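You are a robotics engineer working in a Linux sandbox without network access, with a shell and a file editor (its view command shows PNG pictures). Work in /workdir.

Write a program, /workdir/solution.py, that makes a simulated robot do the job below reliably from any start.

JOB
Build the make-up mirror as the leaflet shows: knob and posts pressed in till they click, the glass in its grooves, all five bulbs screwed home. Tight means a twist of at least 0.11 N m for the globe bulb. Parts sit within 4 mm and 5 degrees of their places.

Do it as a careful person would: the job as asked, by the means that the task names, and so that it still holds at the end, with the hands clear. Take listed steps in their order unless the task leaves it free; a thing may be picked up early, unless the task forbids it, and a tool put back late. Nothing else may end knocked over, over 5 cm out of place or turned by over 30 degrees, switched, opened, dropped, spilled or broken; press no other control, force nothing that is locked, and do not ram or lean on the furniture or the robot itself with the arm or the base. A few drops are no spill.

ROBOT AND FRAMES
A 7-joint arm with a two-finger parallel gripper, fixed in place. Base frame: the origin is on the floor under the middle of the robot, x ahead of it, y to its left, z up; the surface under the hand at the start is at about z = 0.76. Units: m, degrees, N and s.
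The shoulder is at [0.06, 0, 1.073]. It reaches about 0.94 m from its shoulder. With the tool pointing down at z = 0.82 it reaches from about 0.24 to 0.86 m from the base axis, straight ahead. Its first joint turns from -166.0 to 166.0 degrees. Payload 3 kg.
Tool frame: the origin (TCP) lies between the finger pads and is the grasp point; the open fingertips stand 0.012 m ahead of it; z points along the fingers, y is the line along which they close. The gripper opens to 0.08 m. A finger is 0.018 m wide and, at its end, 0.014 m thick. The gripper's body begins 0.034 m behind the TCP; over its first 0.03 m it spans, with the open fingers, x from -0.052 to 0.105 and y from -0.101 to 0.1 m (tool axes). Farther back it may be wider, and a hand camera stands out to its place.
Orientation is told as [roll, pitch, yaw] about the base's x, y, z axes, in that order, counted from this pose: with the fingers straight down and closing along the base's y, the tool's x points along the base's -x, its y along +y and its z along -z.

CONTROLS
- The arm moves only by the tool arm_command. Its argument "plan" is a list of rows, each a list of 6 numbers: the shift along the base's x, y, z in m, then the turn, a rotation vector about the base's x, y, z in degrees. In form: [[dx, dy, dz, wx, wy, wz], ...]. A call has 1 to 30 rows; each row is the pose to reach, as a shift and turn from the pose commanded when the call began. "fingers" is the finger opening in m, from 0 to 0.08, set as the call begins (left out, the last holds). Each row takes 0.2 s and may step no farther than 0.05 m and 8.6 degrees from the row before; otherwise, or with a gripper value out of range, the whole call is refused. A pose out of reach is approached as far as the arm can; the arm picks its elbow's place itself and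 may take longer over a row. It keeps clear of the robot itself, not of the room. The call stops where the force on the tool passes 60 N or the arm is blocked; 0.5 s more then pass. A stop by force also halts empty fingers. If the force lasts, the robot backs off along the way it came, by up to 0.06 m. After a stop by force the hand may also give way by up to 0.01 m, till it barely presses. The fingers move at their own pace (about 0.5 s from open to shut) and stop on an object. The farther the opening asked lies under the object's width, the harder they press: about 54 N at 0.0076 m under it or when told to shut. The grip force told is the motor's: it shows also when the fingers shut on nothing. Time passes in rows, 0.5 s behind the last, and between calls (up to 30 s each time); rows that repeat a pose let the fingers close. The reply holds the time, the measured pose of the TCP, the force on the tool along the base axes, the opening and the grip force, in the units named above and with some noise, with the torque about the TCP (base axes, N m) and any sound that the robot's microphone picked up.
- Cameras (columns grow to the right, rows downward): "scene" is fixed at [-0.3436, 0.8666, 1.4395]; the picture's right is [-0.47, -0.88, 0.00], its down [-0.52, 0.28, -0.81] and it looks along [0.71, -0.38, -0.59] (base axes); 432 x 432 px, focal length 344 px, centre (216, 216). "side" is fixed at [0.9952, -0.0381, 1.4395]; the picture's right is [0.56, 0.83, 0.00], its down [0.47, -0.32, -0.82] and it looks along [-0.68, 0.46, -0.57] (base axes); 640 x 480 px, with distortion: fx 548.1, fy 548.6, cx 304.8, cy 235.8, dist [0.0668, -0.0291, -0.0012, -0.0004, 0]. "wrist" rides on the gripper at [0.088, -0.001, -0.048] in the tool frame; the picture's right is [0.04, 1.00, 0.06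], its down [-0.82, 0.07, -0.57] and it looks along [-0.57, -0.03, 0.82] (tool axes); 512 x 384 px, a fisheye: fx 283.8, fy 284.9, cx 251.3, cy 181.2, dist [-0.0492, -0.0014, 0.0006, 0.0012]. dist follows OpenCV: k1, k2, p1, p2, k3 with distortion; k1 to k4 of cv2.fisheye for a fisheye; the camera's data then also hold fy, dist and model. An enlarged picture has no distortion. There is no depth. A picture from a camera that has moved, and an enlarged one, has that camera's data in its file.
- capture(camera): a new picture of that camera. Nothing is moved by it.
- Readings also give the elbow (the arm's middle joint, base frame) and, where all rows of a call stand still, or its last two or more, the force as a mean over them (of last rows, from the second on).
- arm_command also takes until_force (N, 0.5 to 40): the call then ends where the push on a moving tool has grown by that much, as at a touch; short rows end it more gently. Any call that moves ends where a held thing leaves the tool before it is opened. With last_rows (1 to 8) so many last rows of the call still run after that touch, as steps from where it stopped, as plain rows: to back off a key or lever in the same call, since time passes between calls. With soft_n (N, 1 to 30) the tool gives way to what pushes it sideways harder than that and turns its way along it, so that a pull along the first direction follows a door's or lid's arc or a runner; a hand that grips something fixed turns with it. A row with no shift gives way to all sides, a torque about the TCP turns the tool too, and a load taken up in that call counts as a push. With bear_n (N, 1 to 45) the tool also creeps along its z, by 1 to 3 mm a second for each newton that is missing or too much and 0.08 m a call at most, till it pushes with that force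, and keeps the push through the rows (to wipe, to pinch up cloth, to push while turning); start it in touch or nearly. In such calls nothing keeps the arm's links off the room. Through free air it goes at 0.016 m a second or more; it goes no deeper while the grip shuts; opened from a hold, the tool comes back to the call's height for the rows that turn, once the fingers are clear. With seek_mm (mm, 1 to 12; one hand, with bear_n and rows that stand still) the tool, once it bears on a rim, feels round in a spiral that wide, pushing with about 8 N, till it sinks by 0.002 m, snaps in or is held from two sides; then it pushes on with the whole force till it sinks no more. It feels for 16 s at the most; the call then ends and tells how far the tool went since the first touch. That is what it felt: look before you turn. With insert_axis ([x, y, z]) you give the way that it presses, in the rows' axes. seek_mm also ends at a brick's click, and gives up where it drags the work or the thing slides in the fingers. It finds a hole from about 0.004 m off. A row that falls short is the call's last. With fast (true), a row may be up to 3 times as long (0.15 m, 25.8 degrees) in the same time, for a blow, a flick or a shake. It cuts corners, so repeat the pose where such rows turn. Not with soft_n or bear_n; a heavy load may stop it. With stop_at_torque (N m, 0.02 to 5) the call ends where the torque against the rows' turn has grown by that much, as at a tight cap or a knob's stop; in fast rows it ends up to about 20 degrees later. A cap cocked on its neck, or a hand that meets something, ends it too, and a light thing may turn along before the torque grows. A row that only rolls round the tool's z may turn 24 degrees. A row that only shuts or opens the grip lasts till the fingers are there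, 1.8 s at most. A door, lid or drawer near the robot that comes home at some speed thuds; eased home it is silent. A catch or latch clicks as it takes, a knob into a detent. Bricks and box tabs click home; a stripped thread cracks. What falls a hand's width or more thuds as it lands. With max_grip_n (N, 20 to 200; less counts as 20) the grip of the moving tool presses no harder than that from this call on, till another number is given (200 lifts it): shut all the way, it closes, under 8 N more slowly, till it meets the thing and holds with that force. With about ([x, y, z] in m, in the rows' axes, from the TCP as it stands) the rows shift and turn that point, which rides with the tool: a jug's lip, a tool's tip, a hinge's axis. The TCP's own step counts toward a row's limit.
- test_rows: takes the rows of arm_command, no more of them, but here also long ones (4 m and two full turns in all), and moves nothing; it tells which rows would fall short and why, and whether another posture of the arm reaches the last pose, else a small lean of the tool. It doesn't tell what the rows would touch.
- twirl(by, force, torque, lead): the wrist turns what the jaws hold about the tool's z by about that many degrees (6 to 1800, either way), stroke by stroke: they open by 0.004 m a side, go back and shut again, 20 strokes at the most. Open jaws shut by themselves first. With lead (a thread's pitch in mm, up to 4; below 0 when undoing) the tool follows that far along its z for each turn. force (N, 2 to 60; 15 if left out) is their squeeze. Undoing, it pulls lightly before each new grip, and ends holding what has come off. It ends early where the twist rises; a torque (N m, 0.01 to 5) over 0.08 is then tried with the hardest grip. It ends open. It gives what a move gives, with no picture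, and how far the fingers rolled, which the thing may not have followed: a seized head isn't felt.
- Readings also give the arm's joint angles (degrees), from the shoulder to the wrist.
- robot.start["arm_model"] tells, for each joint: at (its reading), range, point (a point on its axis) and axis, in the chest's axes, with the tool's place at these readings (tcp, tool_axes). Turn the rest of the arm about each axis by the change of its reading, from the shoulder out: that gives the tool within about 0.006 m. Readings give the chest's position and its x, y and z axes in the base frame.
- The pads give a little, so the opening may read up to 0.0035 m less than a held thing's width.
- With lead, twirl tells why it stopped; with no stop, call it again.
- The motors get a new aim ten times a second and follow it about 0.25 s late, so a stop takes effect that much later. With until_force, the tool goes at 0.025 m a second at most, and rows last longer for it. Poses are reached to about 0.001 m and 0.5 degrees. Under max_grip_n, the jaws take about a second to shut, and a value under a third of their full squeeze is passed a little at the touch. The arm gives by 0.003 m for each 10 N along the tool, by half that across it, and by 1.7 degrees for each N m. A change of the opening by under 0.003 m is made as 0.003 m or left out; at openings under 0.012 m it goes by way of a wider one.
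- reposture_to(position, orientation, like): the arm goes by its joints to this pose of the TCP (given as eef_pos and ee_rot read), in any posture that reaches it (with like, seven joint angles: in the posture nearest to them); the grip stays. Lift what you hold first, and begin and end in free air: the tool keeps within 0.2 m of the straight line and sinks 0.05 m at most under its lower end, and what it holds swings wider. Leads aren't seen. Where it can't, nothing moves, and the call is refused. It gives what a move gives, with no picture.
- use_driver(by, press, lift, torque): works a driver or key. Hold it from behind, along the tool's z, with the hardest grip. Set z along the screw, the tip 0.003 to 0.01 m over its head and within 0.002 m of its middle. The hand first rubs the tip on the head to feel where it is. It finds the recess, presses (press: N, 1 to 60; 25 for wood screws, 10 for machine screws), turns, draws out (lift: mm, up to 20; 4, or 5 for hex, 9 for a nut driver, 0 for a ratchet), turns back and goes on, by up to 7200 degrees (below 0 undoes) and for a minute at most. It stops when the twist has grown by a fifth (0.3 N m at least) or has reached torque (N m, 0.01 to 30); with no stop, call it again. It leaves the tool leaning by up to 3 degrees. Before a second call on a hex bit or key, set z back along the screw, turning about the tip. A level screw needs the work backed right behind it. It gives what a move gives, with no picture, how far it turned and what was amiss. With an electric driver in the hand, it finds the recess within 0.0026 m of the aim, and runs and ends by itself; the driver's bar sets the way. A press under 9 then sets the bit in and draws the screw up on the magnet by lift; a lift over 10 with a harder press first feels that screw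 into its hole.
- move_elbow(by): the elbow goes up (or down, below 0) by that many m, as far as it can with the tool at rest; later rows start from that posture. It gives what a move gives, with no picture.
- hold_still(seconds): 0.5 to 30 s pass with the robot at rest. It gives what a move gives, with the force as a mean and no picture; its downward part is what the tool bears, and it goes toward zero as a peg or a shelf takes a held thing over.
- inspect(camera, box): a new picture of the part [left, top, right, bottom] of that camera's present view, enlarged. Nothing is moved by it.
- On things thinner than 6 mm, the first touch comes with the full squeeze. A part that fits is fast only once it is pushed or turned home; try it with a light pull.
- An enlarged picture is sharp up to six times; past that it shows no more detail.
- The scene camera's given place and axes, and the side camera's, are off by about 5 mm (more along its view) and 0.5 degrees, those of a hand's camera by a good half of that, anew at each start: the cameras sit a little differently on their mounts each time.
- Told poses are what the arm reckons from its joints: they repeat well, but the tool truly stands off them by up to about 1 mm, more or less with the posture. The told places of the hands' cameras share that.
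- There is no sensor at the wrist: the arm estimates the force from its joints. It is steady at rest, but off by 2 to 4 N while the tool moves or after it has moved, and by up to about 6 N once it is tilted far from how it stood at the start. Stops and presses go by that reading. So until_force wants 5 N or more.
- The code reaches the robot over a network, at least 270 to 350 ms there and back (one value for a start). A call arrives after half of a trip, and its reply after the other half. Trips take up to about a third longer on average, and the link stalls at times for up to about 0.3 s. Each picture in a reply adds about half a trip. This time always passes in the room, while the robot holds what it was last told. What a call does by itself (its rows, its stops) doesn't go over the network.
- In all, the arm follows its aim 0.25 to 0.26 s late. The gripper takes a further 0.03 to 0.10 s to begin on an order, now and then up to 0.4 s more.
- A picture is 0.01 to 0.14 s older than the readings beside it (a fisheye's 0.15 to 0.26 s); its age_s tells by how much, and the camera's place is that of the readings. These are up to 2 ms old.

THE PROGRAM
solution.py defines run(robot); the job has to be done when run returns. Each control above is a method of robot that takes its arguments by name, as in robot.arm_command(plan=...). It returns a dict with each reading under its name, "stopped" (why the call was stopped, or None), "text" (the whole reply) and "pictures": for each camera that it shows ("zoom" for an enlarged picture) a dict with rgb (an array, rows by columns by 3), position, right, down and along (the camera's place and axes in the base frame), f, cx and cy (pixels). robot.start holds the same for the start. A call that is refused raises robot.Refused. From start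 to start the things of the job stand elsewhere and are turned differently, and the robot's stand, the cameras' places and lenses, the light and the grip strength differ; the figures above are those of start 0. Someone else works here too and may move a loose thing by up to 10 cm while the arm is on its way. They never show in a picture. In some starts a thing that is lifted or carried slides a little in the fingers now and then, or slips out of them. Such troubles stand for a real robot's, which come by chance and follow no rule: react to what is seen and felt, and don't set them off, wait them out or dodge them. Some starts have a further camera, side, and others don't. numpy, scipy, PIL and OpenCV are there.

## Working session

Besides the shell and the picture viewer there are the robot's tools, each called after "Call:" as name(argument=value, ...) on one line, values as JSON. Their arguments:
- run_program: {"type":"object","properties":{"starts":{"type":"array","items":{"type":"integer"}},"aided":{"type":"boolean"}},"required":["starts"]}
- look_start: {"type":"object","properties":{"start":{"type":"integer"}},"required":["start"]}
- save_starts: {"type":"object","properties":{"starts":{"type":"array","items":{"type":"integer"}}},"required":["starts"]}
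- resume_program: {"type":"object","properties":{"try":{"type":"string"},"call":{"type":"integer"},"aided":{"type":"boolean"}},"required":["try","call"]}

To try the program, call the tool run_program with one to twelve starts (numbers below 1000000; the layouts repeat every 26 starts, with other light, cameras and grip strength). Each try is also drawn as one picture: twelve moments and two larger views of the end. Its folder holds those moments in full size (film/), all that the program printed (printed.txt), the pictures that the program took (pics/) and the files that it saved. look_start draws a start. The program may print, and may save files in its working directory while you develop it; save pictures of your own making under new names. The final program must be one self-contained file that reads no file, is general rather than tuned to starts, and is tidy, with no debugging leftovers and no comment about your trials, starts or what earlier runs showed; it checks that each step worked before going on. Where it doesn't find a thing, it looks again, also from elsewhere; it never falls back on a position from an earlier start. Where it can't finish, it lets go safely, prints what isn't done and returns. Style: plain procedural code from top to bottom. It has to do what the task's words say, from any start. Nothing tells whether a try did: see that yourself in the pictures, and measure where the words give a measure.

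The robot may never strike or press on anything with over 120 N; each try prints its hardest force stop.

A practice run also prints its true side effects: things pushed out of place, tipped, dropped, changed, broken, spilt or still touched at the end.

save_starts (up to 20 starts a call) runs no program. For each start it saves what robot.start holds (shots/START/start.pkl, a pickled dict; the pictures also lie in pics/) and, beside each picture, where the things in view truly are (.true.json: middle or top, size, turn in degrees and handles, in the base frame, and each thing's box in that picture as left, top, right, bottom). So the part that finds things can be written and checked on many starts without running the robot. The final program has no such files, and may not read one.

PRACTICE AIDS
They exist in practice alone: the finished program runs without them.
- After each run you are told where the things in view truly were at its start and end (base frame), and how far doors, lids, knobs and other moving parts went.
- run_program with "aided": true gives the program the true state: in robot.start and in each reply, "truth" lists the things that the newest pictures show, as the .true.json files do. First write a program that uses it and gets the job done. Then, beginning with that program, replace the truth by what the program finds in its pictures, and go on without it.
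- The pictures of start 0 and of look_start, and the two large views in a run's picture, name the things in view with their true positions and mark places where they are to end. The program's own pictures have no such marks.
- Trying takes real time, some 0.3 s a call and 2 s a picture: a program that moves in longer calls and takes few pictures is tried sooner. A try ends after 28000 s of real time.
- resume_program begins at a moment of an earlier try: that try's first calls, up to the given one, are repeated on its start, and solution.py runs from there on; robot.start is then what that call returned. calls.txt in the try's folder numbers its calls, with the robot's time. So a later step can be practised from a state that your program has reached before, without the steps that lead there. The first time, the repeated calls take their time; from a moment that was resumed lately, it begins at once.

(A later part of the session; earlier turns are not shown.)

```bash
cd /workdir && cat src/h_hand.py src/i_steps.py
```

```text
# ------------------------------------------------------------------ measuring parts closely

# For each kind, the middles (x toward the camera) and radii of the pictures that it is measured in.
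SPOTS = {'base': [(BASE[2] * EZ, 135)], 'knob': [(9 * EZ, 32)], 'post': [(145 * EZ, 30), (40 * EZ, 50)],
         'glass': [(80 * EZ, 120), ([80, 0, 105], 28), ([85, 0, 10], 28)],
         'rail': [(25 * EZ, 140), ([60, 0, 25], 40)], 'bulb': [(-8 * EZ, 48)]}


def pictures_of(name, pose):
    side = [np.sign((compose(ARM['pose'], ARM['camera'])[0] - pose[0]) @ pose[1][:, 0]), 1, 1]
    return [close_view(on_part(pose, np.multiply(middle, side)), radius * MM)
            for middle, radius in SPOTS[kind_of(name)]]


def refit(name, views, pose, play, pivot=None):
    """Fits a part from starting poses within its play, and again round the best while that gains."""
    screens, drawing = screens_but(name), DRAWINGS[kind_of(name)]
    if name == ARM['held'] and kind_of(name) == 'post':
        drawing = held_post_edges
    hinge = compose(inverse(pose), pivot or (pose[0], LEVEL))
    nudges = [np.zeros(6)] + [size * step for step in np.diag(play) if step.max() >= 1
                              for size in (-2.2, -0.9, 0.9, 2.2)]
    for _ in range(4):
        finds = []
        for nudge in nudges:
            moved = compose(compose(pose, hinge), (nudge[:3] * MM, turn(nudge[3:])))
            found, match = fit(views, drawing, compose(moved, inverse(hinge)), play, pivot=moved, screens=screens)
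            finds.append((found, match - 0.015 * nudge.any()))
        pose, match = ranked(views, drawing, finds, screens)[0]
        if match < finds[0][1] + 0.03:
            break
    show(name, views, (pose, match), drawing)  #D
    return pose, match


def locate(name, views):
    """Measures a loose part near where it was last seen; the last picture has to bear it out."""
    kind, screens = kind_of(name), screens_but(name)
    play = {'bulb': [3, 3, 2, 6, 6, 8], 'knob': [3, 3, 0.5, 0, 0, 0],
            'post': [2, 2, 0.5, 0.7, 0.7, 4]}.get(kind, [3, 3, 0.5, 0, 0, 1.5])
    pose = best_of(refit(name, views, spun(PLACE[name], yaw), play)
                   for yaw in ((0, 90) if kind == 'post' else (0,)))[0]
    match = fit(views[-1:], DRAWINGS[kind], pose, [0.5] * 6, (1, 0.7), screens=screens)[1]
    print('   locate', name, loc(pose), 'change', loc(pose, PLACE[name]), '%.2f' % match)  #D
    if match < 0.35:
        raise RuntimeError(f'the {kind} is not where it was')
    PLACE[name] = pose


def look_in_hand():
    """Measures how the held part sits between the fingers."""
    name, pose = ARM['held'], compose(ARM['pose'], ARM['grip'])
    views = pictures_of(name, pose)
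    for view in views:
        view['screens'].pop()
    play = [2, 0.4, 2, 4, 5, 4] if kind_of(name) == 'bulb' else [2, 0.4, 2, 0.5, 2, 0.5]
    found, match = refit(name, views, pose, play, ARM['pose'])
    print('   in hand', name, loc(found, pose), '%.2f' % match, vs_truth(name, found))  #D
    if match < 0.25:
        raise RuntimeError(f'the {kind_of(name)} is not to be seen in the fingers')
    ARM['grip'] = compose(inverse(ARM['pose']), found)


# ------------------------------------------------------------------ choosing grips
# A grasp is a pose of the tool at a part; a grip is the part's pose in the tool's frame.

# For each kind: how high it is gripped, what the fingers open beyond its width and how deep it goes
# into its seat (mm), the squeeze and the hardest push (N), and the turns after which it is the same.
HANDLING = {
    'knob': dict(grip=16.0, extra=12, depth=11.45, squeeze=200, push=52, twins=range(0, 360, 15)),
    'post': dict(grip=141.0, extra=18, depth=20.7, squeeze=200, push=52, twins=(0, 180)),
    'glass': dict(grip=109.0, extra=20, depth=134.3, squeeze=200, push=0, twins=(0, 180)),
    'rail': dict(grip=14.5, extra=12, depth=11.1, squeeze=200, push=15, twins=(0, 180)),
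    'bulb': dict(grip=4.0, extra=10, depth=7.5, squeeze=25, push=0, twins=range(0, 360, 15))}


def span_of(name, grip):
    """From where to where a part reaches between the pads."""
    points = on_part(grip, skin_of(kind_of(name)))
    across = points[np.abs(points[:, [0, 2]]).max(1) < 10 * MM, 1]
    return np.array([across.min(initial=0), across.max(initial=0)])


def opening_for(name, grip):
    return min(np.ptp(span_of(name, grip)) + HANDLING[kind_of(name)]['extra'] * MM, 0.08)


def backed(tool, distance):
    return shifted(tool, -distance * tool[1][:, 2])


def bulb_grasps(bulb):
    """Across the globe, best with the cap toward the camera; or else from end to end."""
    grasps = []
    for yaw, pitch, roll in grid(range(0, 360, 10), range(-30, 51, 10), range(-20, 21, 10)).reshape(-1, 3):
        tool = bulb[0], tool_axes(yaw + heading(bulb[1][:, 2]), pitch, roll)
        cap, cost = -bulb[1][:, 2] @ tool[1], (pitch / 35) ** 2 + (roll / 25) ** 2
        if abs(cap[1]) < 0.62 and cap[2] > -0.75:
            cost += length(swing(cap, turn(15 * EY)[:, 2])) / 25 + 5 * abs(cap[1]) + 5 * (cap[0] < -0.1)
            grasps += [(cost, backed(tool, 3 * MM)), (cost + 1, backed(tool, 7 * MM))]
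        elif abs(cap[1]) > 0.93 and cap[2] < 0.33:
            tool = shifted(tool, 10.3 * MM * np.sign(cap[1]) * tool[1][:, 1])
            grasps.append((cost + 8 + 30 * (1 - abs(cap[1])), tool))
    return grasps


def grasps_of(name):
    """The grasps of a part, each with a cost for how awkward it is."""
    kind, part = kind_of(name), PLACE[name]
    if kind == 'bulb':
        return bulb_grasps(part)
    yaws = range(0, 360, {'knob': 15, 'post': 90}.get(kind, 180))
    shifts, grasps = {'glass': [-14], 'rail': [0, -28, 28, -52, 52]}.get(kind, [0]), []
    for yaw, pitch, shift in grid(yaws, range(-80, 81, 5), shifts).reshape(-1, 3):
        point = HANDLING[kind]['grip'] * EZ + shift * turn(yaw * EZ)[:, 0]
        grasps.append((abs(pitch) / 12 + abs(shift) / 30,
                       (on_part(part, point), part[1] @ tool_axes(yaw, pitch))))
    return grasps


def tightness(tools, widths, around, rise):
    """A cost for how tight it is at these poses, and behind and above them."""
    widths = np.broadcast_to(widths, len(tools))
    room = leeway(tools, widths, around)
    for others in ([backed(tool, 0.02) for tool in tools], [backed(tool, 0.04) for tool in tools],
                   [shifted(tool, rise * EZ) for tool in tools]):
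        left = np.flatnonzero(room > 1)
        if len(left):
            room[left] = np.minimum(room[left], leeway([others[k] for k in left], widths[left], around))
    return np.where(room > 1, 14 / np.maximum(room, 1), np.inf)


def best_twin(name, seat, grip, around):
    """Which way round to put a part into its seat, held like that: the cost and its pose."""
    how = HANDLING[kind_of(name)]
    seats = [spun(seat, yaw) for yaw in how['twins']]
    tools = [compose(pose, inverse(grip)) for pose in seats]
    costs = tightness(tools, opening_for(name, grip), around, (how['depth'] + 15) * MM)
    angles, slack = postures(tools)
    costs += np.abs(angles[:, 6] + 10) / 300 + 10 / np.maximum(slack, 1)
    return costs.min(), seats[costs.argmin()]


def best_grasp(name, seat):
    """The grasp that suits both the place where a part lies and its seat: its cost and pose."""
    grasps = sorted(grasps_of(name), key=lambda grasp: grasp[0])
    around, best, at_seat = obstacles(name), (np.inf, None), {}
    for first in range(0, len(grasps), 60):
        costs, tools = zip(*grasps[first:first + 60])
        if costs[0] + 3 > best[0]:
            break
        grips = [compose(inverse(tool), PLACE[name]) for tool in tools]
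        costs = costs + tightness(tools, [opening_for(name, grip) for grip in grips], around, 0.04)
        for index in np.argsort(costs):
            if costs[index] + 0.7 < best[0]:
                hold = first + index
                if kind_of(name) in ('knob', 'bulb'):  # round: only the hand's lean counts
                    hold = tuple(np.round(12 * grips[index][1] @ seat[1][2]))
                if hold not in at_seat:
                    at_seat[hold] = best_twin(name, seat, grips[index], around)[0]
                if costs[index] + at_seat[hold] < best[0]:
                    best = costs[index] + at_seat[hold], tools[index]
    return best


def grasp_for(name, seat):
    cost, grasp = best_grasp(name, seat)
    if grasp is None:
        raise RuntimeError(f'there is no room to grip the {kind_of(name)}')
    print('   grasp', name, '%.1f' % cost, loc((grasp[0], grasp[1] @ TOOL_DOWN)))  #D
    return grasp


def way_into(seat):
    cost, pose = best_twin(ARM['held'], seat, ARM['grip'], obstacles())
    if cost == np.inf:
        raise RuntimeError(f"there is no room to put the {kind_of(ARM['held'])} down")
    return pose


# ------------------------------------------------------------------ handling

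def pick_up(name, seat):
    """Looks at a part twice on the way in, grips it and lifts it."""
    kind = kind_of(name)
    radius = SPOTS[kind][0][1] * MM
    set_fingers(0.08)
    go_and_see(name, on_part(PLACE[name], skin_of(kind)[::17]),
               turn(40 * EZ) @ grasp_for(name, seat)[1], 0.15 + radius)
    views = pictures_of(name, PLACE[name])
    locate(name, views)
    for _ in range(3):
        planned = grasp_for(name, seat)
        grip = compose(inverse(planned), PLACE[name])
        set_fingers(opening_for(name, grip))
        travel(backed(planned, 0.04))
        views.append(close_view(planned[0], min(radius, 0.06)))
        locate(name, views)
        grasp = compose(PLACE[name], inverse(grip))
        if kind == 'bulb':
            turned = length(swing(planned[1] @ grip[1][:, 2], PLACE[name][1][:, 2]))
            grasp = PLACE[name][0] - planned[1] @ grip[0], planned[1]
        else:
            turned = length(turn_of(grasp[1] @ planned[1].T))
        if length(grasp[0] - planned[0]) < 2 * MM and turned < 6:
            break
    if creep(backed(grasp, 0.025)):
        creep(grasp)
    if length(ARM['pose'][0] - grasp[0]) > 2 * MM:
        raise RuntimeError(f'the fingers met something beside the {kind}')
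    set_fingers(0, HANDLING[kind]['squeeze'])
    print('   gripped %.1f of %.1f' % (ARM['width'] * 1000, np.ptp(span_of(name, grip)) * 1000), 'off', (ARM['pose'][0] - grasp[0]) * 1000, ARM['force'])  #D
    if abs(ARM['width'] + MM - np.ptp(span_of(name, grip))) > 3.5 * MM or ARM['width'] < MM:
        raise RuntimeError(f'the fingers missed the {kind}')
    ARM.update(held=name, grip=compose(inverse(ARM['pose']), PLACE[name]), gripped=ARM['width'])
    if not glide(shifted(ARM['aim'], 0.04 * EZ), 0.01):
        raise RuntimeError(f'the {kind} did not come along')


def gap_to(seat):
    return (compose(ARM['pose'], ARM['grip'])[0] - seat[0])[2] / MM


def lower_into(seat):
    """Brings the held part over its seat and lowers it till it touches."""
    kind = kind_of(ARM['held'])
    depth = HANDLING[kind]['depth'] * KIT['scale'] * MM
    seat, ARM['heard'] = way_into(seat), ''
    travel(compose(shifted(seat, (depth + 0.015) * EZ), inverse(ARM['grip'])))
    look_in_hand()
    tool = compose(seat, inverse(ARM['grip']))
    glide(shifted(tool, (depth + 0.010) * EZ), 0.01)
    creep(shifted(tool, (depth + 0.003) * EZ))
    miss = (compose(ARM['pose'], ARM['grip'])[0] - seat[0]) * [1, 1, 0]
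    snap_shot('hover')  #D
    if not creep(shifted(tool, (depth - 0.005) * EZ - 0.5 * miss), 0.002) and kind != 'bulb':
        print('   on the rim at %.1f' % gap_to(seat))  #D
        note(ARM['robot'].arm_command(plan=[[0] * 6] * 3, bear_n=10, seek_mm=3, insert_axis=[0, 0, -1]))
        print('   sought', loc(compose(ARM['pose'], ARM['grip']), seat))  #D
    # A push on a bulb could lever the rail off its posts.
    creep(shifted(ARM['aim'], -(gap_to(seat) + (0 if kind == 'bulb' else 6)) * MM * EZ))
    print('   lowered', kind, 'miss', miss * 1000, loc(compose(ARM['pose'], ARM['grip']), seat), ARM['force'], ARM['heard'])  #D
    snap_shot('lowered')  #D
    if abs(gap_to(seat)) > 4 and 'snap' not in ARM['heard']:
        raise RuntimeError(f'the {kind} did not go all the way down')


def press(limit):
    """Pushes straight down, harder and harder, till a click or till the limit in N."""
    start = ARM['pose']
    for _ in range(16):
        if 'snap' in ARM['heard'] or ARM['force'][2] > limit:
            break
        drift = (ARM['pose'][0] - start[0]) * [1, 1, 0]
        twist = turn_of(ARM['pose'][1] @ start[1].T)
        follow([(ARM['aim'][0] - 3 * MM * EZ - drift, turn(-twist) @ ARM['aim'][1])] * 3)
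        if start[0][2] - ARM['pose'][0][2] > 4 * MM:
            break
    print('   pressed', (ARM['pose'][0] - start[0]) * 1000, ARM['force'], ARM['heard'])  #D
    follow([ARM['pose']] * 2)


def let_go():
    name, ARM['held'] = ARM['held'], None
    PLACE[name] = compose(ARM['pose'], ARM['grip'])
    set_fingers(opening_for(name, ARM['grip']))
    glide(backed(ARM['aim'], 0.045), 0.012)
# ------------------------------------------------------------------ the leaflet's steps

def seat_at(point):
    return on_part(PLACE['base'], point), PLACE['base'][1]


def vacant(kind):
    """The seats for a kind of part that are still empty, as points of the base's drawing."""
    return [point for point in np.array(SEATS[kind])
            if not any(np.allclose(point, taken) for taken in KIT['fitted'].values())]


def see_seat(kind, point, axes):
    """Measures where the mirror stands, on the parts that make up a seat."""
    hosts = {'knob': ['base'], 'post': ['base'], 'bulb': ['rail']}.get(kind, ['post 1', 'post 2'])
    mouths = [seat_at(point + HANDLING[kind]['depth'] * EZ)[0]]
    if len(hosts) > 1:
        mouths = [on_part(PLACE[host], POST[2] * EZ) for host in hosts]
    rims = np.vstack([ring(mouth + MM * EZ, 0.013, 4)[:, :3] for mouth in mouths])
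    go_and_see(hosts[0], rims, axes, 0.17 if kind in ('knob', 'bulb') else 0.24)
    changes = []
    for host, mouth in zip(hosts, mouths):
        views = pictures_of(host, PLACE[host]) + [close_view(mouth, 0.04) for _ in range(2 - len(hosts))]
        lean = 0.3 * (len(hosts) - 1)
        pose, match = refit(host, views, PLACE[host], [3, 3, 0.3, lean, lean, 1.5])
        print('   seat:', host, loc(pose, PLACE[host]), '%.2f' % match)  #D
        if match < 0.4:
            raise RuntimeError('the mirror is not where it was')
        changes.append(compose(pose, inverse(PLACE[host])))
    found = [change[0] + change[1] @ mouth for change, mouth in zip(changes, mouths)]
    yaw = turn_of(changes[0][1])[2]
    if len(hosts) > 1:
        yaw = heading(found[1] - found[0]) - heading(mouths[1] - mouths[0])
    shift = (np.mean(found, axis=0) - np.mean(mouths, axis=0)) * [1, 1, 0]
    move_mirror(shifted(spun(PLACE['base'], yaw, np.mean(mouths, axis=0)), shift))


def put_in(name, point):
    """Takes a part to its seat, and presses it home if it is one that clicks."""
    kind = kind_of(name)
    if not ARM['held']:
        pick_up(name, seat_at(point))
        checkpoint(name + ' held')  #D
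    axes = way_into(seat_at(point))[1] @ ARM['grip'][1].T
    see_seat(kind, point, turn((kind == 'bulb') * swing(axes[:, 2], -EZ)) @ axes)
    lower_into(seat_at(point))
    if HANDLING[kind]['push']:
        press(HANDLING[kind]['push'])
    let_go()
    PLACE[name], KIT['fitted'][name] = seat_at(point), point


def offset_of(name):
    """Looks at a fitted part. Gives how far it is from its seat along the base's axes, in mm."""
    lean = 6 if kind_of(name) == 'bulb' else 0.7
    pose, match = refit(name, pictures_of(name, PLACE[name]), PLACE[name], [1, 1, 2, lean, lean, 0.7])
    print('   offset', name, loc(pose, PLACE[name]), '%.2f' % match, vs_truth(name, pose))  #D
    if match < 0.3:
        del KIT['fitted'][name]
        raise RuntimeError(f'the {kind_of(name)} is not to be seen in its seat')
    return compose(inverse(PLACE[name]), pose)[0] / MM


def come_over(name, height, width):
    """Brings the hand, pointing down, over a fitted part. Gives its pose at that height on it."""
    see_seat(kind_of(name), KIT['fitted'][name], turn(swing(ARM['aim'][1][:, 2], -EZ)) @ ARM['aim'][1])
    tools = [(on_part(PLACE[name], height * EZ), tool_axes(yaw)) for yaw in range(0, 360, 15)]
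    costs = tightness(tools, width, obstacles(name), 0.04) + np.abs(postures(tools)[0][:, 6] + 90) / 200
    if costs.min() == np.inf:
        raise RuntimeError(f'there is no room over the {kind_of(name)}')
    set_fingers(width)
    travel(backed(tools[costs.argmin()], 0.04))
    return tools[costs.argmin()]


def press_on_top(name):
    """Presses a part home with the shut fingertips."""
    tool = come_over(name, SIZES[kind_of(name)][2] + 12, 0)
    offset_of(name)
    creep(shifted(tool, -3 * MM * EZ))
    press(HANDLING[kind_of(name)]['push'])
    glide(backed(ARM['aim'], 0.045), 0.012)
    set_fingers(0.08)


def twist(degrees, torque):
    """Turns the bulb between the fingers. Tells whether the twist rose to this torque."""
    reply = ARM['robot'].twirl(by=degrees, force=12, torque=torque, lead=2.8)
    note(reply)
    print('   twirl', degrees, torque, 'z %.1f' % (1000 * ARM['pose'][0][2]), ARM['force'], reply['stopped'], {k: v for k, v in reply.items() if 'roll' in k or 'turn' in k or 'heard' in k or 'why' in k})  #D
    return 'rose to the torque' in str(reply['stopped'])


def screw_home(name):
    """Screws a bulb in till it seats. It is tightened by a short turn, as the mirror may turn along."""
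    width = (2 * GLOBE * KIT['scale'] + HANDLING['bulb']['extra']) * MM
    tool = come_over(name, HANDLING['bulb']['grip'], width)
    if not creep(shifted(tool, offset_of(name)[2] * MM * EZ)):
        raise RuntimeError('the fingers met something beside the bulb')
    checkpoint(name + ' in socket')  #D
    tight = twist(1200, SEATING_TORQUE) and twist(40, TIGHT_TORQUE)
    PLACE[name] = seat_at(KIT['fitted'][name] - THREAD * EZ)
    set_fingers(width)
    glide(backed(ARM['aim'], 0.045), 0.012)
    if not tight:
        raise RuntimeError('the bulb did not get tight')


def make_fast(name):
    """Sees to it that a fitted part is all the way home."""
    kind = kind_of(name)
    if kind == 'bulb':
        screw_home(name)
    elif kind in ('knob', 'post') and 'snap' not in ARM['heard']:
        press_on_top(name)
        if 'snap' not in ARM['heard']:
            raise RuntimeError(f'the {kind} did not click')
    if offset_of(name)[2] > 2.5:
        raise RuntimeError(f'the {kind} stands too high')
    KIT['fast'].add(name)
    checkpoint(name + ' fast')  #D
```

```bash
cd /workdir && cat src/j_room.py src/k_run.py dev/rec.py dev/full.py dev/build.py dev/ed.py dev/resume.py dev/tail.py dev/moved.py
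```

```text
# ------------------------------------------------------------------ making room

def free_spot(name):
    """A pose in which a part can rest on the front of the board, well away from all else."""
    kind, board = kind_of(name), PLACE['board']
    spots = on_part(board, grid(range(-300, 301, 15), range(-125, -50, 10), [0]).reshape(-1, 3))
    span = np.linspace(-1, 1, 9)[:, None] * box_of(name, board)[2][0] * board[1][:, 0]
    parts = np.array([pose[0] for other, pose in PLACE.items() if other not in (name, 'board')])
    bare, apart = (cKDTree(points[:, :2]).query((spots[:, None] + span)[..., :2])[0].min(1)
                   for points in (obstacles(name).data, parts))
    spot = spots[np.argmax(np.minimum(bare, 0.4 * apart))]
    if kind != 'bulb':
        return spot, board[1]
    axes = PLACE[name][1]
    lying = turn(heading(axes[:, 2]) * EZ) @ turn(71 * EY)[:, 2]
    return spot + GLOBE * KIT['scale'] * MM * EZ, turn(swing(axes[:, 2], lying)) @ axes


def loose_parts(kind=''):
    return [name for name in PARTS if name.startswith(kind) and name in PLACE and name not in KIT['fitted']]


def set_aside(name):
    spot = free_spot(name)
    print('   setting aside', name, loc(PLACE[name]), 'to', loc(spot))  #D
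    if not ARM['held']:
        pick_up(name, spot)
    lower_into(spot)
    let_go()
    locate(name, pictures_of(name, PLACE[name]))
    checkpoint(name + ' aside')  #D


def cost_with(changes, name, seat):
    """What a part's best grasp would cost if some parts were in other places."""
    before = dict(PLACE)
    PLACE.update(changes)
    cost = best_grasp(name, seat)[0]
    PLACE.clear()
    PLACE.update(before)
    return cost


def make_room(name, seat):
    """Lays a part more handily, or else takes a neighbour out of its way."""
    spot, gone = free_spot(name), {}
    if cost_with({}, name, spot) + cost_with({name: spot}, name, seat) < np.inf:
        return set_aside(name)
    for other in sorted(loose_parts(), key=lambda other: length(PLACE[other][0] - PLACE[name][0]))[1:]:
        if cost_with({}, other, free_spot(other)) < np.inf:
            gone[other] = shifted(PLACE[other], -EZ)
            if min(cost_with(gone, name, goal) for goal in (seat, spot)) < np.inf:
                return set_aside(other)
    raise RuntimeError(f'there is no room to grip the {kind_of(name)}')


def clear_back():
    """Fetches the bulbs that the finished mirror would shut in."""
    built = dict(zip(PARTS[:5], (seat_at(point) for points in SEATS.values() for point in points)))
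    for name in loose_parts('bulb'):
        later = cost_with(built, name, free_spot(name))
        if later > 15 and later > cost_with({}, name, free_spot(name)) + 4:
            set_aside(name)
# ------------------------------------------------------------------ the whole job

def next_part(kind):
    """The farthest empty seat for a kind of part, and the part that is handiest for it."""
    point = max(vacant(kind), key=lambda point: length(seat_at(point)[0] - ARM['shoulder']))
    if ARM['held']:
        return ARM['held'], point
    if not loose_parts(kind):
        raise RuntimeError(f'no {kind} is to be seen')
    seat = seat_at(point)
    for _ in range(4):
        cost, name = min((cost_with({}, name, seat) + 10 * length(PLACE[name][0] - seat[0]), name)
                         for name in loose_parts(kind))
        if cost < np.inf:
            break
        make_room(name, seat)
    return name, point


def build():
    """Does what is left of the leaflet's steps, in their order."""
    for name in set(KIT['fitted']) - KIT['fast']:
        make_fast(name)
    for kind in SEATS:
        while vacant(kind):
            if ARM['held'] and kind_of(ARM['held']) != kind:
                set_aside(ARM['held'])
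            if not ARM['held'] and kind != 'bulb':
                clear_back()
            name, point = next_part(kind)
            put_in(name, point)
            make_fast(name)


def get_clear():
    """Finds out whether the part is still in the hand, and backs away from the work."""
    note(ARM['robot'].hold_still(seconds=1))
    if ARM['held'] and ARM['width'] < 0.3 * ARM['gripped']:
        ARM['held'] = None
    if ARM['held']:
        creep(shifted(ARM['aim'], (HANDLING[kind_of(ARM['held'])]['depth'] + 20) * MM * EZ), force=12)
    else:
        set_fingers(min(ARM['width'] + 0.008, 0.08))
        creep(backed(ARM['aim'], 0.045), force=12)


def run(robot):
    wake(robot)
    PLACE['board'] = rough_board([make_view(picture, camera == 'wrist')
                                  for camera, picture in robot.start['pictures'].items()])
    for _ in range(TRIES):
        try:
            get_clear()
            survey()
            checkpoint('survey')  #D
            build()
            break
        except (RuntimeError, robot.Refused) as trouble:
            print(f'Looking again: {trouble}')
            checkpoint('TROUBLE')  #D
    get_clear()
    print('Not done:', [name for name in PARTS if name not in KIT['fast']])
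# ---- dev recorder
import pickle as _pk, time as _time
class Rec:
    def __init__(s, robot):
        s.r = robot; s.start = robot.start; s.Refused = robot.Refused; s.log = []; s.t0=_time.time()
    def __getattr__(s, name):
        def call(**kw):
            try: out = getattr(s.r, name)(**kw)
            except s.Refused as e:
                s.log.append((name, kw, {'refused': str(e)})); raise
            o = dict(out)
            if o.get('pictures'):
                o['pictures'] = {k: dict(p, rgb=cv2.imencode('.png', p['rgb'])[1]) for k, p in o['pictures'].items()}
            s.log.append((name, kw, o))
            return out
        return call
    def save(s):
        _pk.dump((s.start, s.log), open('log.pkl', 'wb'))
np.set_printoptions(precision=2, suppress=True, linewidth=200)
def loc(pose, ref=None):
    l = compose(inverse(ref or PLACE['base']), pose)
    return '(%.1f %.1f %.1f | %.1f %.1f %.1f)' % (*(l[0] * 1000 / KIT['scale']), *swing(EZ, l[1][:, 2])[:2], heading(levelled(l)[1][:, 0]))
def checkpoint(tag):
    r = ARM['robot']
    st = dict(ARM={k: v for k, v in ARM.items() if k != 'robot'}, KIT=dict(KIT), PLACE=dict(PLACE))
    st['ARM']['lens'] = dict(ARM['lens'], rgb=np.zeros((384, 512, 0), np.uint8), tone=None)
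    n = sum('refused' not in o for _, _, o in r.log) + globals().get('CALL0', 0)
    _pk.dump(st, open('ck_%d.pkl' % n, 'wb'))
    t = [o['time_s'] for _, _, o in r.log if 'time_s' in o]
    print('== %s: call %d, t %.0f, real %.0f' % (tag, n, t[-1] if t else 0, _time.time() - r.t0))
SHOWN = [0]
def show(name, views, found, drawing):
    if not isinstance(ARM['robot'], Rec): return
    ims = []
    for v in views[-3:]:
        im = np.ascontiguousarray(v['rgb'][..., ::-1])
        P, _ = edges_in(v, drawing, found[0], screens_but(name))
        for u in project(v, P): cv2.circle(im, tuple(int(x) for x in u * 16), 14, (0, 255, 0), -1, cv2.LINE_AA, 4)
        ims.append(cv2.resize(im, (512, 512))[::-1, ::-1])
    SHOWN[0] += 1
    cv2.imwrite('f%03d_%s_%02d.jpg' % (SHOWN[0], name.replace(' ', ''), found[1] * 100), np.hstack(ims))
def snap_shot(tag):
    if not globals().get('SNAP'): return
    p = compose(ARM['pose'], ARM['grip'])
    v = close_view(p[0], 0.05)
    SHOWN[0] += 1
    cv2.imwrite('f%03d_%s.jpg' % (SHOWN[0], tag), v['rgb'][::-1, ::-1, ::-1])
def resume(robot, blob):
    import base64, zlib
    st = _pk.loads(zlib.decompress(base64.b64decode(blob)))
    ARM.update(st['ARM'], robot=robot); KIT.update(st['KIT']); PLACE.update(st['PLACE'])
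    if 'eef_pos' in robot.start: print('resumed; pose off', (np.array(robot.start['eef_pos']) - ARM['pose'][0]) * 1000)

def vs_truth(name, pose):
    r = ARM['robot']
    T = [t for _, _, o in getattr(r, 'log', [])[-3:] for t in (o.get('truth') or []) if t['name'].endswith(kind_of(name)) and 'centre' in t]
    if not T: return ''
    c = on_part(pose, {'base': 20.1, 'knob': 9.2, 'post': 77.5, 'glass': 60, 'rail': 18.1, 'bulb': -10.5}[kind_of(name)] * EZ)
    t = min(T[::-1], key=lambda t: length(t['centre'] - c))
    return 'truth-est %s tilt %d/%.0f' % (np.round((t['centre'] - c) * 1000, 1), t['tilt'], tilt_of(pose[1][:, 2]))
def truth_now(*names, cam='scene'):
    T = ARM['robot'].capture(camera=cam).get('truth') or []
    return ' '.join('%s%s y%d t%d' % (t['name'].split()[-1], (np.array(t['centre']) * 1000).astype(int), t['yaw'], t['tilt']) for t in T if t['name'].split()[-1] in names)
_run = run
def run(robot):
    robot = Rec(robot)
    try: _run(robot)
    finally:
        robot.save(); checkpoint('end')
import sys,glob,re
src='\n\n'.join(open(f).read() for f in sorted(glob.glob('/workdir/src/*.py')))
if __name__=='__main__':
    a=sys.argv[1:]
    if '--final' in a:
        a.remove('--final'); src=''.join(l for l in src.splitlines(True) if not l.rstrip().endswith('#D'))
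    for f in a: src+='\n\n'+open(f).read()
    open('/workdir/solution.py','w').write(src)
    compile(src,'solution.py','exec')
def sub(f,a,b):
    p='/workdir/src/'+f+'.py'; s=open(p).read(); assert s.count(a)==1,(f,a[:60],s.count(a)); open(p,'w').write(s.replace(a,b))
def func(f,name,new):
    """replaces a top-level function"""
    import re
    p='/workdir/src/'+f+'.py'; s=open(p).read(); a=s.index('def %s('%name); m=re.search(r'\n\n\n',s[a:]); b=a+m.start()+1 if m else len(s)
    open(p,'w').write(s[:a]+new.strip('\n')+'\n'+s[b:] if new else s[:a]+s[b+2:])
# usage: python dev/resume.py runs/012_start0 CALL 'python statements'   -> builds solution.py
import sys,zlib,base64,os
d,n,code=sys.argv[1:4]
blob=base64.b64encode(zlib.compress(open(f'/workdir/{d}/ck_{n}.pkl','rb').read())).decode()
body=''.join('        '+l+'\n' for l in code.split('\n'))
open('/workdir/tmp/x.py','w').write(f"SNAP=1\nCALL0={n}\nBLOB='{blob}'\ndef run(robot):\n    robot=Rec(robot)\n    resume(robot,BLOB)\n    try:\n{body}    finally:\n        robot.save()\n")
os.system('cd /workdir && python dev/build.py dev/rec.py tmp/x.py')
import pickle,sys,numpy as np
np.set_printoptions(precision=1,suppress=True,linewidth=200)
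st,log=pickle.load(open(sys.argv[1]+'/log.pkl','rb'))
a=int(sys.argv[2]); b=int(sys.argv[3]) if len(sys.argv)>3 else None
for i,(n,k,o) in list(enumerate(log))[a:b]:
    k=dict(k); pl=k.pop('plan',None)
    if pl: k['rows']=len(pl); k['to']=np.array(pl[-1])*[1e3,1e3,1e3,1,1,1]
    s=' '.join('%s=%s'%x for x in k.items())
    if 'eef_pos' in o: print(i+1,n[:5],s,'| t%.0f'%o['time_s'],np.array(o['eef_pos'])*1e3,o['ee_rot'],'F',o['ft_force'],'w%.1f'%(o['width']*1e3),o['stopped'] or '',o.get('heard',''))
    else: print(i+1,n,s)
# prints every change in the true pose of base/board (or given names) over a run
import pickle,sys,numpy as np
st,log=pickle.load(open('/workdir/runs/'+sys.argv[1]+'/log.pkl','rb')); names=sys.argv[2:] or ['base','board']; last={}
for i,(n,k,o) in enumerate(log):
    if n=='twirl': print('  %d twirl'%(i+1),end='')
    for t in o.get('truth') or []:
        nm=t['name'].split()[-1]
        if nm in names:
            v=np.r_[np.array(t['centre'])*1e3,t['yaw'],t['tilt']]
            if nm not in last or np.abs(v-last[nm][0]).max()>1.5: print('\n',nm,'between',last.get(nm,[0,0])[1],'and',i+1,v,end=''); last[nm]=[v,i+1]
            last[nm][1]=i+1
print()
```

```bash
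cd /workdir && ls runs | tail -30 && cat runs/019_start0/printed.txt | cut -c1-170 | head -120; cat dev/off.py; cat tmp/t1.py; cat tmp/t7.py
```

```text
010_start5
011_start0
011_start1
011_start10
011_start11
011_start13
011_start17
011_start18
011_start2
011_start3
011_start4
011_start7
012_start0
013_start0
014_start0
015_start0
016_start0
017_start0
018_start0
019_start0
019_start1
019_start2
019_start3
019_start4
019_start5
020_start5
021_start5
022_start5
023_start5
024_start0
   base 0.65 (np.float64(0.9966438830493974), array([ 3.71, -2.54, -2.48, -0.22,  0.06, -0.16]))
g0.68 /0.30 p0.68 p0.66 /0.22    calibrate 0.72 0.9980643830193939 [ 2.52 -2.1  -1.01 -0.03  0.18 -0.16] [338.55 525.59 765.11]
g0.67 /0.31 r0.59 /0.49 p0.70 p0.67 /0.24 b0.83 b0.73 b0.73 b0.71 b0.67 /0.32 k0.74 /0.53 == survey: call 50, t 115, real 278
   grasp knob 5.6 (-59.1 -186.2 15.8 | -0.0 0.0 179.4)
   locate knob (-58.7 -186.0 -0.1 | -0.0 0.0 -0.6) change (0.4 0.2 0.0 | -0.0 0.0 0.0) 0.70
   grasp knob 5.5 (-58.7 -186.0 15.9 | -0.0 0.0 89.4)
   locate knob (-58.5 -185.9 0.1 | -0.0 0.0 -0.6) change (0.2 0.1 0.3 | -0.0 0.0 0.0) 0.74
   gripped 22.8 of 24.5 off [ 0.23 -0.42  0.11] [ 0.  -0.7  1.4]
== knob held: call 63, t 179, real 347
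   seat: base (-0.1 0.1 -0.3 | -0.0 0.0 -0.1) 0.82
   in hand knob (0.1 1.2 -0.8 | 0.0 0.0 -0.0) 0.76 truth-est [ 0.5 -0.3  1.8] tilt 0/0
   lowered knob miss [-0.45  0.16  0.  ] (0.4 0.7 0.2 | 0.0 -0.4 0.1) [0.3 0.9 0.2] 
   pressed [ 0.2  0.1 -1.4] [-1.2 -2.8 17.8] snap
   offset knob (0.8 -0.2 0.1 | 0.0 0.1 0.0) 0.78 truth-est [ 0.9  0.6 -0. ] tilt 0/0
== knob fast: call 79, t 203, real 387
   grasp post 2 1.2 (-174.9 31.7 141.1 | -0.0 0.0 96.2)
   locate post 2 (-175.4 32.6 0.3 | 0.0 0.2 5.6) change (-0.4 0.9 0.2 | 0.0 0.2 -0.6) 0.94
   grasp post 2 1.2 (-175.0 32.5 141.3 | 0.0 0.2 95.6)
   locate post 2 (-175.3 32.6 0.2 | 0.0 0.2 5.7) change (0.1 -0.0 -0.1 | 0.0 0.0 0.0) 0.73
   gripped 18.9 of 19.0 off [-0.08  0.29 -0.09] [ 0.7 -0.5  0.8]
== post 2 held: call 90, t 231, real 415
   seat: base (0.2 0.7 -0.5 | -0.0 -0.0 0.1) 0.87
   in hand post 2 (-0.4 -0.1 -0.3 | 0.0 -0.0 -0.0) 0.93 truth-est [ 0.1 -0.7  0.6] tilt 0/0
   lowered post miss [-0.26  0.12  0.  ] (-0.4 -0.2 0.9 | -0.2 0.0 -0.1) [-0.5 -0.2  1.4] 
   pressed [-0.1 -0.3 -1.6] [-4.1 -5.1 36.1] snap
   offset post 2 (0.1 -0.0 -0.4 | 0.1 0.0 -0.0) 0.78 truth-est [ 0.1 -0.2  0.9] tilt 0/0
== post 2 fast: call 112, t 263, real 466
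   grasp post 1 1.2 (175.1 31.1 140.4 | -0.0 0.0 90.4)
   locate post 1 (174.4 31.8 -0.3 | -0.1 0.1 0.2) change (-0.8 0.7 0.3 | -0.1 0.1 -0.2) 0.82
   grasp post 1 1.2 (174.7 32.0 140.7 | -0.1 0.1 90.2)
   locate post 1 (174.5 31.6 0.5 | 0.1 0.3 0.2) change (0.1 -0.2 0.8 | 0.1 0.2 0.1) 0.71
   gripped 18.9 of 19.0 off [-0.01  0.45 -0.15] [ 1.  -0.7 -0.3]
== post 1 held: call 123, t 292, real 493
   seat: base (0.3 -0.2 -0.0 | -0.0 0.0 -0.3) 0.81
   in hand post 1 (0.4 0.6 -0.7 | 0.1 -0.3 -0.1) 0.90 truth-est [0.2 0.1 0.6] tilt 0/0
   lowered post miss [-0.07  0.02  0.  ] (0.2 -0.3 0.5 | -0.0 -0.1 -0.1) [ 1.4 -0.3 -0.1] 
   pressed [ 0.3 -0.1 -1. ] [-2.  -3.2 35. ] snap
   offset post 1 (-0.1 0.0 -0.3 | 0.1 0.0 -0.2) 0.74 truth-est [ 0.4 -0.6  0.8] tilt 0/0
== post 1 fast: call 145, t 321, real 543
   grasp glass 2.3 (-264.6 -93.5 109.4 | -0.0 0.0 97.8)
   locate glass (-266.6 -79.7 -0.3 | -0.0 0.0 97.8) change (-0.0 0.2 -0.7 | 0.0 0.0 0.1) 0.84
   grasp glass 2.3 (-264.7 -93.5 108.7 | -0.0 0.0 97.8)
   locate glass (-266.7 -79.6 -0.6 | -0.0 0.0 97.8) change (0.0 0.1 -0.3 | 0.0 0.0 -0.0) 0.86
   gripped 3.9 of 3.8 off [-0.38  0.02  0.49] [ 1.7 -0.4  0.5]
== glass held: call 157, t 350, real 574
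   seat: post 1 (-0.7 -0.5 -0.0 | 0.0 0.1 -0.4) 0.86
   seat: post 2 (-1.0 -1.1 -0.0 | -0.1 0.1 0.1) 0.77
   in hand glass (0.6 1.7 -0.1 | 0.3 -0.2 -0.2) 0.90 truth-est [ 1.4 -0.2  1.1] tilt 0/0
   lowered glass miss [ 0.42 -0.04  0.  ] (0.6 0.3 -1.1 | 0.0 -0.3 0.1) [ 1.9 -0.3 -0.9] 
   offset glass (-0.0 0.2 -4.7 | -0.2 -0.0 0.1) 0.82 truth-est [1.  0.7 5. ] tilt 0/0
== glass fast: call 176, t 379, real 622
   grasp rail 2.9 (256.8 -142.6 14.8 | -0.0 0.0 0.1)
   locate rail (256.8 -142.2 0.3 | -0.0 0.0 0.1) change (0.0 0.4 -0.0 | -0.0 0.0 -0.0) 0.93
   grasp rail 2.9 (256.8 -142.2 14.8 | -0.0 0.0 0.1)
   locate rail (256.9 -141.9 -0.0 | -0.0 0.0 0.1) change (0.1 0.2 -0.3 | -0.0 0.0 0.0) 0.89
   gripped 39.8 of 39.6 off [0.32 0.44 0.55] [ 0.6 -1.   2. ]
== rail held: call 188, t 412, real 653
   seat: post 1 (0.1 -0.1 -0.1 | 0.1 0.1 -0.6) 0.84
   seat: post 2 (0.3 -0.5 0.0 | -0.0 0.1 -0.0) 0.71
   in hand rail (0.2 0.8 0.4 | 0.1 0.0 0.1) 0.90 truth-est [0.7 0.8 0.5] tilt 0/0
   lowered rail miss [-0.21 -0.25  0.  ] (-0.0 -0.5 0.0 | 0.1 0.0 -0.2) [ 1.3 -1.1 -0.2] 
   pressed [0.3 0.3 0. ] [ 0.  -3.5 16.1] 
   offset rail (-0.5 0.7 -0.1 | -0.1 -0.1 -0.2) 0.92 truth-est [1.2 0.7 0.3] tilt 0/0
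== rail fast: call 209, t 446, real 699
   grasp bulb 3 1.9 (331.5 -47.4 43.4 | 1.9 9.8 169.1)
   locate bulb 3 (331.5 -46.6 41.6 | -0.4 0.5 45.0) change (0.8 0.1 1.1 | 0.7 0.8 0.0) 0.86
   grasp bulb 3 1.8 (331.1 -46.9 44.5 | 6.8 -7.4 42.7)
   locate bulb 3 (331.0 -46.8 41.0 | -0.3 0.1 46.9) change (-0.5 0.3 -0.6 | -0.2 -0.4 2.0) 0.72
   gripped 32.7 of 33.5 off [ 0.12  0.09 -0.1 ] [ 1.4 -1.3  0.1]
== bulb 3 held: call 221, t 480, real 726
   seat: rail (-1.3 0.4 0.0 | -0.0 0.0 -0.3) 0.87
   in hand bulb 3 (1.1 0.3 -0.6 | 0.5 0.5 0.2) 0.86 truth-est [0.7 0.  0.7] tilt 0/0
   lowered bulb miss [-0.25  0.45  0.  ] (-0.3 -0.9 0.6 | -0.1 0.0 0.1) [ 0.5 -0.6  0.1] 
   seat: rail (0.5 0.4 -0.1 | -0.0 0.0 -0.0) 0.86
   offset bulb 3 (0.3 0.1 0.6 | -0.6 0.7 0.0) 0.94 truth-est [ 1.1 -0.1 -0.4] tilt 0/1
== bulb 3 in socket: call 242, t 514, real 758
   twirl 1200 0.06 z 982.7 [ 1.2 -1.5  0.2] the twist at the wrist rose to the torque asked for {'fingers rolled': 816.0}
   twirl 40 0.16 z 982.6 [ 1.2 -1.3 -0.2] the twist at the wrist rose to the torque asked for {'fingers rolled': 18.0}
   offset bulb 3 (0.5 0.6 -0.2 | 0.3 0.6 -0.0) 0.88 truth-est [0.5 0.6 0.3] tilt 0/1
== bulb 3 fast: call 247, t 606, real 852
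   grasp bulb 1 5.1 (45.0 -182.3 20.3 | -20.6 -21.8 136.6)
   locate bulb 1 (46.4 -182.9 16.9 | -47.5 -52.9 136.1) change (0.8 -0.5 -0.3 | -1.4 2.2 0.0) 0.91
   grasp bulb 1 5.5 (45.7 -182.3 19.7 | -13.4 -14.9 138.1)
   locate bulb 1 (46.4 -182.9 17.4 | -47.4 -53.1 135.9) change (-0.5 0.0 0.2 | -0.1 0.1 -0.3) 0.88
   gripped 32.7 of 33.5 off [0.16 0.34 0.01] [ 0.5 -1.1  1. ]
== bulb 1 held: call 257, t 632, real 876
   seat: rail (0.6 0.1 0.1 | -0.0 -0.0 -0.1) 0.90
   in hand bulb 1 (0.7 0.1 0.2 | 0.2 -1.1 0.5) 0.82 truth-est [ 1. -1. -0.] tilt 2/1
   lowered bulb miss [ 0.12 -0.3   0.  ] (-0.1 0.4 0.7 | -0.1 -0.1 0.2) [ 2.3 -1.1  1.2] 
   seat: rail (0.5 -0.8 0.0 | -0.0 0.0 -0.0) 0.78
   offset bulb 1 (0.1 0.5 0.3 | -0.4 0.7 0.0) 0.93 truth-est [ 1.2  0.  -0.1] tilt 0/1
== bulb 1 in socket: call 277, t 667, real 912
   twirl 1200 0.06 z 981.6 [ 1.4 -1.  -0.1] the twist at the wrist rose to the torque asked for {'fingers rolled': 827.0}
   twirl 40 0.16 z 981.4 [ 1.3 -0.5 -0.3] the twist at the wrist rose to the torque asked for {'fingers rolled': 2.0}
   offset bulb 1 (-0.2 0.4 -0.1 | 0.3 0.6 -0.0) 0.83 truth-est [ 0.3 -0.2  0.2] tilt 0/1
== bulb 1 fast: call 282, t 759, real 1022
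   grasp bulb 4 7.5 (240.7 88.8 23.2 | -16.6 14.9 22.5)
   locate bulb 4 (238.9 87.6 17.3 | -24.9 68.6 22.0) change (-0.5 0.7 0.4 | 0.9 3.4 -0.3) 0.89
   grasp bulb 4 7.4 (240.7 89.5 23.8 | -16.3 15.1 21.7)
   locate bulb 4 (239.0 87.8 16.9 | -24.7 68.6 22.4) change (0.5 0.1 0.1 | 0.2 -0.1 0.5) 0.92
   gripped 32.7 of 33.5 off [ 0.16 -0.22 -0.06] [ 0.8 -0.7  0. ]
== bulb 4 held: call 292, t 786, real 1047
   seat: rail (-0.1 -1.5 0.3 | -0.0 -0.0 -1.7) 0.91
   in hand bulb 4 (1.3 -0.0 1.8 | 0.2 -1.1 0.3) 0.84 truth-est [ 0.3 -1.7  0.2] tilt 1/1
   lowered bulb miss [ 0.01 -0.21  0.  ] (0.4 0.0 0.8 | 0.1 -0.1 -0.1) [ 3.6 -0.1  1.8] 
   seat: rail (0.9 -0.7 0.2 | -0.0 -0.0 -0.1) 0.94
   offset bulb 4 (0.3 0.4 0.4 | -0.4 0.5 -0.0) 0.93 truth-est [ 1.  -0.3 -0.3] tilt 0/1
== bulb 4 in socket: call 313, t 824, real 1085
   twirl 1200 0.06 z 983.5 [ 1.1 -0.5  0.6] None {'fingers rolled': 600.0}
Looking again: the bulb did not get tight
== TROUBLE: call 316, t 888, real 1169
b0.71 b0.66 /0.38 == survey: call 354, t 949, real 1235
   seat: rail (-0.2 0.1 0.3 | -0.0 -0.0 -0.3) 0.85
   offset bulb 4 (0.0 0.1 2.0 | -0.3 0.7 0.0) 0.88 truth-est [1.1 0.1 0. ] tilt 0/1
== bulb 4 in socket: call 362, t 979, real 1257
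   twirl 1200 0.06 z 981.9 [ 1.  -1.2 -0.3] the twist at the wrist rose to the torque asked for {'fingers rolled': 201.0}
   twirl 40 0.16 z 981.9 [ 0.8 -0.5 -0.4] the twist at the wrist rose to the torque asked for {'fingers rolled': 11.0}
   offset bulb 4 (0.4 0.6 -0.0 | 0.3 0.7 -0.0) 0.83 truth-est [0.3 0.  0.1] tilt 0/1
== bulb 4 fast: call 367, t 1028, real 1314
   grasp bulb 5 6.9 (409.6 -63.8 17.5 | 2.0 14.0 -52.6)
# offline helpers: exec this
import sys,pickle,glob,time,types
sys.path.insert(0,'/workdir/dev')
import build
open('/workdir/tmp/cur.py','w').write(build.src)
exec(compile(build.src,'/workdir/tmp/cur.py','exec'))
from mont import mont
from lst import things
np.set_printoptions(precision=2,suppress=True,linewidth=200)
def fake(start): wake(types.SimpleNamespace(start=start))
def shot(s):
    st=pickle.load(open(f'/workdir/shots/{s}/start.pkl','rb')); fake(st); return st
def load(name):
    f=sorted(glob.glob(f'/workdir/runs/{name}/log.pkl'))[-1]
    st,log=pickle.load(open(f,'rb'))
    for n,k,o in log:
        for p in (o.get('pictures') or {}).values(): p['rgb']=cv2.imdecode(p['rgb'],1)
    return st,log
def views_of(name):
    """all views of a run, and the union of truths (first seen)"""
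    st,log=load(name); fake(st); V=[]; T=list(st.get('truth',[]))
    for i,(n,k,o) in enumerate(log):
        if 'eef_pos' in o: note(o)
        for c,p in (o.get('pictures') or {}).items():
            v=make_view(p,k.get('camera')=='wrist'); v.update(call=i+1,tool=ARM['pose'],width=ARM['width'],truth=o.get('truth')); V.append(v)
        for t in o.get('truth') or []:
            if not any(t['name']==u['name'] and length(np.subtract(t.get('centre',0),u.get('centre',0)))<0.01 for u in T): T.append(t)
    return V,T
bgr=lambda v:np.ascontiguousarray(v['rgb'][...,::-1])
def draw(v,items,scale=1,im=None,screens=()):
    if im is None: im=cv2.resize(bgr(v),None,fx=scale,fy=scale,interpolation=cv2.INTER_CUBIC)
    for d,pose in items:
        P,_=edges_in(v,d,pose,screens)
        for u in project(v,P): cv2.circle(im,tuple(int(x) for x in ((u+.5)*scale-.5)*16),10,(0,255,0),-1,cv2.LINE_AA,4)
    return im
def crop(v,items,point,r,size=256,gamma=1):
    u=project(v,point); h=v['focal'][0]*r/length(point-eye_of(v)[0]); k=size/2/h
    im=cv2.warpAffine(bgr(v),np.array([[k,0,size/2-k*u[0]],[0,k,size/2-k*u[1]]]),(size,size),flags=cv2.INTER_CUBIC)
    if gamma!=1: im=(255*(im/255.)**gamma).astype(np.uint8)
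    for d,pose in items:
        P,_=edges_in(v,d,pose,())
        for q in (project(v,P)-u)*k+size/2: cv2.circle(im,tuple(int(x) for x in q*16),10,(0,255,0),-1,cv2.LINE_AA,4)
    return np.ascontiguousarray(im[::-1,::-1])
def tr(T,n): return [t for t in T if t['name'].endswith(n)]
def tpose(t): return np.array([*t['centre'][:2],t['foot_top_z'][0]]),turn(t['yaw']*EZ)
SETS=['011_start%d'%s for s in (0,1,2,3,4)]+['010_start5']+['011_start%d'%s for s in (7,10,11,13,17,18)]
def setup(n):
    V,T=views_of(n)
    KIT['scale'],ARM['mount'],B=pickle.load(open('/workdir/tmp/cal.pkl','rb'))[n]
    B=(B[0],turn(heading(B[1][:,0])*EZ))
    return V,T,B,V[0:12:3]+V[12:17]
exec(open('/workdir/dev/rec.py').read())
def state(run,n):
    st=pickle.load(open(f'/workdir/runs/{run}/ck_{n}.pkl','rb')); ARM['mount']=st['ARM']['mount']; KIT.update(st['KIT']); PLACE.update(st['PLACE'])
def dimfit(items,p,sig,reaches=(1,.7,.5,.4,.3,.3)):
    """items(p) -> list of (view, drawing, pose); drawings must keep their point count for small changes"""
    p=np.array(p,float); p0=p.copy(); sig=np.array(sig,float)
    def pts(p,eyes=None):
        o=[];E=[]
        for k,(v,d,pose) in enumerate(items(p)):
            eye=eyes[k] if eyes else (eye_of(v)[0]-pose[0])@pose[1]/(KIT['scale']*MM); e=d(eye); E.append(eye)
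            o.append((v,on_part(pose,e[:,:3]),e[:,3:]@pose[1].T))
        return o,E
    for r in reaches:
        A,E=pts(p); D=[pts(p+np.eye(len(p))[i]*sig[i]*1e-5,E)[0] for i in range(len(p))]; R=[]
        for k,(v,P,Wy) in enumerate(A):
            s=in_sight(v,P); sd,off,gr,cl=search_edges(v,P[s],Wy[s],r)
            R.append(np.c_[np.array([((d[k][1]-P)[s]*sd).sum(1)*1e8 for d in D]).T,off,cl/(.1+gr**2)])
        R=np.vstack(R); J,off,cl=R[:,:-2],R[:,-2],R[:,-1]; d=np.zeros(len(p))
        for _ in range(6):
            e=J@d-off; w=cl/(1+(e/(.3*r))**2); d=np.linalg.solve(J.T*w@J+np.eye(len(p)),J.T*w@off-(p-p0)/sig)
        p=p+d*sig
    return p,np.sqrt((w*e*e).sum()/w.sum())
def views2(name,start=None):
    st,log=load(name); fake(st if 'arm_model' in st and 'wrist' in st.get('pictures',{}) else pickle.load(open('/workdir/shots/%d/start.pkl'%(int(name.split('start')[1])%26),'rb'))); V=[]
    for i,(n,k,o) in enumerate(log):
        if 'eef_pos' in o: note(o)
        for c,p in (o.get('pictures') or {}).items():
            v=make_view(p,k.get('camera')=='wrist'); v.update(call=i+1,tool=ARM['pose'],width=ARM['width'],truth=o.get('truth')); V.append(v)
    return V
def st(n):
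    a,k,p=pickle.load(open('/workdir/tmp/st_%s.pkl'%n,'rb'))
    for t,u in ((ARM,a),(KIT,k),(PLACE,p)): t.clear(); t.update(u)
    ARM['robot']=None
STS=(0,1,2,3,4,5,7,10,11,13,17,18)
tl=lambda g: 'none' if g is None else loc((g[0],g[1]@TOOL_DOWN)).split('|')[1]
import re
def held_views(run,kind):
    """(name, checkpoint state, in-hand views, pose by the pick's grip) for each pick of a kind in a run"""
    V=views2(run)
    for name,ck in re.findall(r'== (%s[ \d]*) held: call (\d+)'%kind,open(f'/workdir/runs/{run}/printed.txt').read()):
        S=pickle.load(open(f'/workdir/runs/{run}/ck_{ck}.pkl','rb')); state(run,ck); grip=S['ARM']['grip']
        skip={'glass':4,'rail':4,'bulb':3}.get(kind,2)
        vs=[v for v in V if v['call']>int(ck)][skip:skip+len(SPOTS[kind])]
        if vs and not vs[0]['model']: yield name,S,vs,compose(vs[0]['tool'],grip)
exec(open('/workdir/dev/off.py').read())
def tv(name,v,pose):
    c = on_part(pose, {'base': 20.1, 'knob': 9.2, 'post': 77.5, 'glass': 60, 'rail': 18.1, 'bulb': -10.5}[kind_of(name)] * EZ)
    t = min(tr(v['truth'],kind_of(name)), key=lambda t: length(t['centre'] - c))
    return '%s tilt %d/%.1f' % (np.round((t['centre'] - c) * 1000, 1), t['tilt'], tilt_of(pose[1][:, 2]))
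ims=[]
for s in map(int,sys.argv[2:]):
    run='019_start%d'%s
    for name,S,vs,pose in held_views(run,sys.argv[1]):
        ARM['held']=name
        play = [2, 0.4, 2, 4, 5, 4] if kind_of(name) == 'bulb' else [2, 0.4, 2, 0.5, 2, 0.5]
        f,m=refit(name,vs,pose,play,vs[0]['tool']); ARM['held']=None
        print(run,name,(f[0]-pose[0])@vs[0]['tool'][1]*1e3,'%.2f'%m,tv(name,vs[0],f),'| prior',tv(name,vs[0],pose))
        if kind_of(name)=='bulb':
            vs[0]['screens'].append(box_of(name,f))
            r,m=refit('rail',vs,PLACE['rail'],[1,1,1,0,0,.3],(f[0],LEVEL)); print('      rail',(r[0]-PLACE['rail'][0])*1e3,'%.2f'%m,tv('rail',vs[0],r))
            ims.append(draw(vs[0],[(bulb_edges,f),(rail_edges,r)],screens=screens_but('rail',name))[::-1,::-1])
if ims: cv2.imwrite('tmp/m.png',np.hstack(ims[-5:-2]))
exec(open('/workdir/dev/off.py').read())
def set_aside(name):
    f=free_spot(name); print('[aside %s %.0f]'%(name,best_grasp(name,f)[0]),end=' '); PLACE[name]=f
def put_in(name,point):
    print('%s %.0f;'%(name,best_grasp(name,seat_at(point))[0]),end=' '); PLACE[name],KIT['fitted'][name]=seat_at(point),point
def make_fast(name): KIT['fast'].add(name)
for n in map(int,sys.argv[1:]):
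    st(n); KIT.update(fitted={'base':np.zeros(3)},fast={'base'}); t=time.time(); print(n,end=': ')
    try: build()
    except RuntimeError as e: print(e)
    print('%.0fs'%(time.time()-t),flush=True)
```

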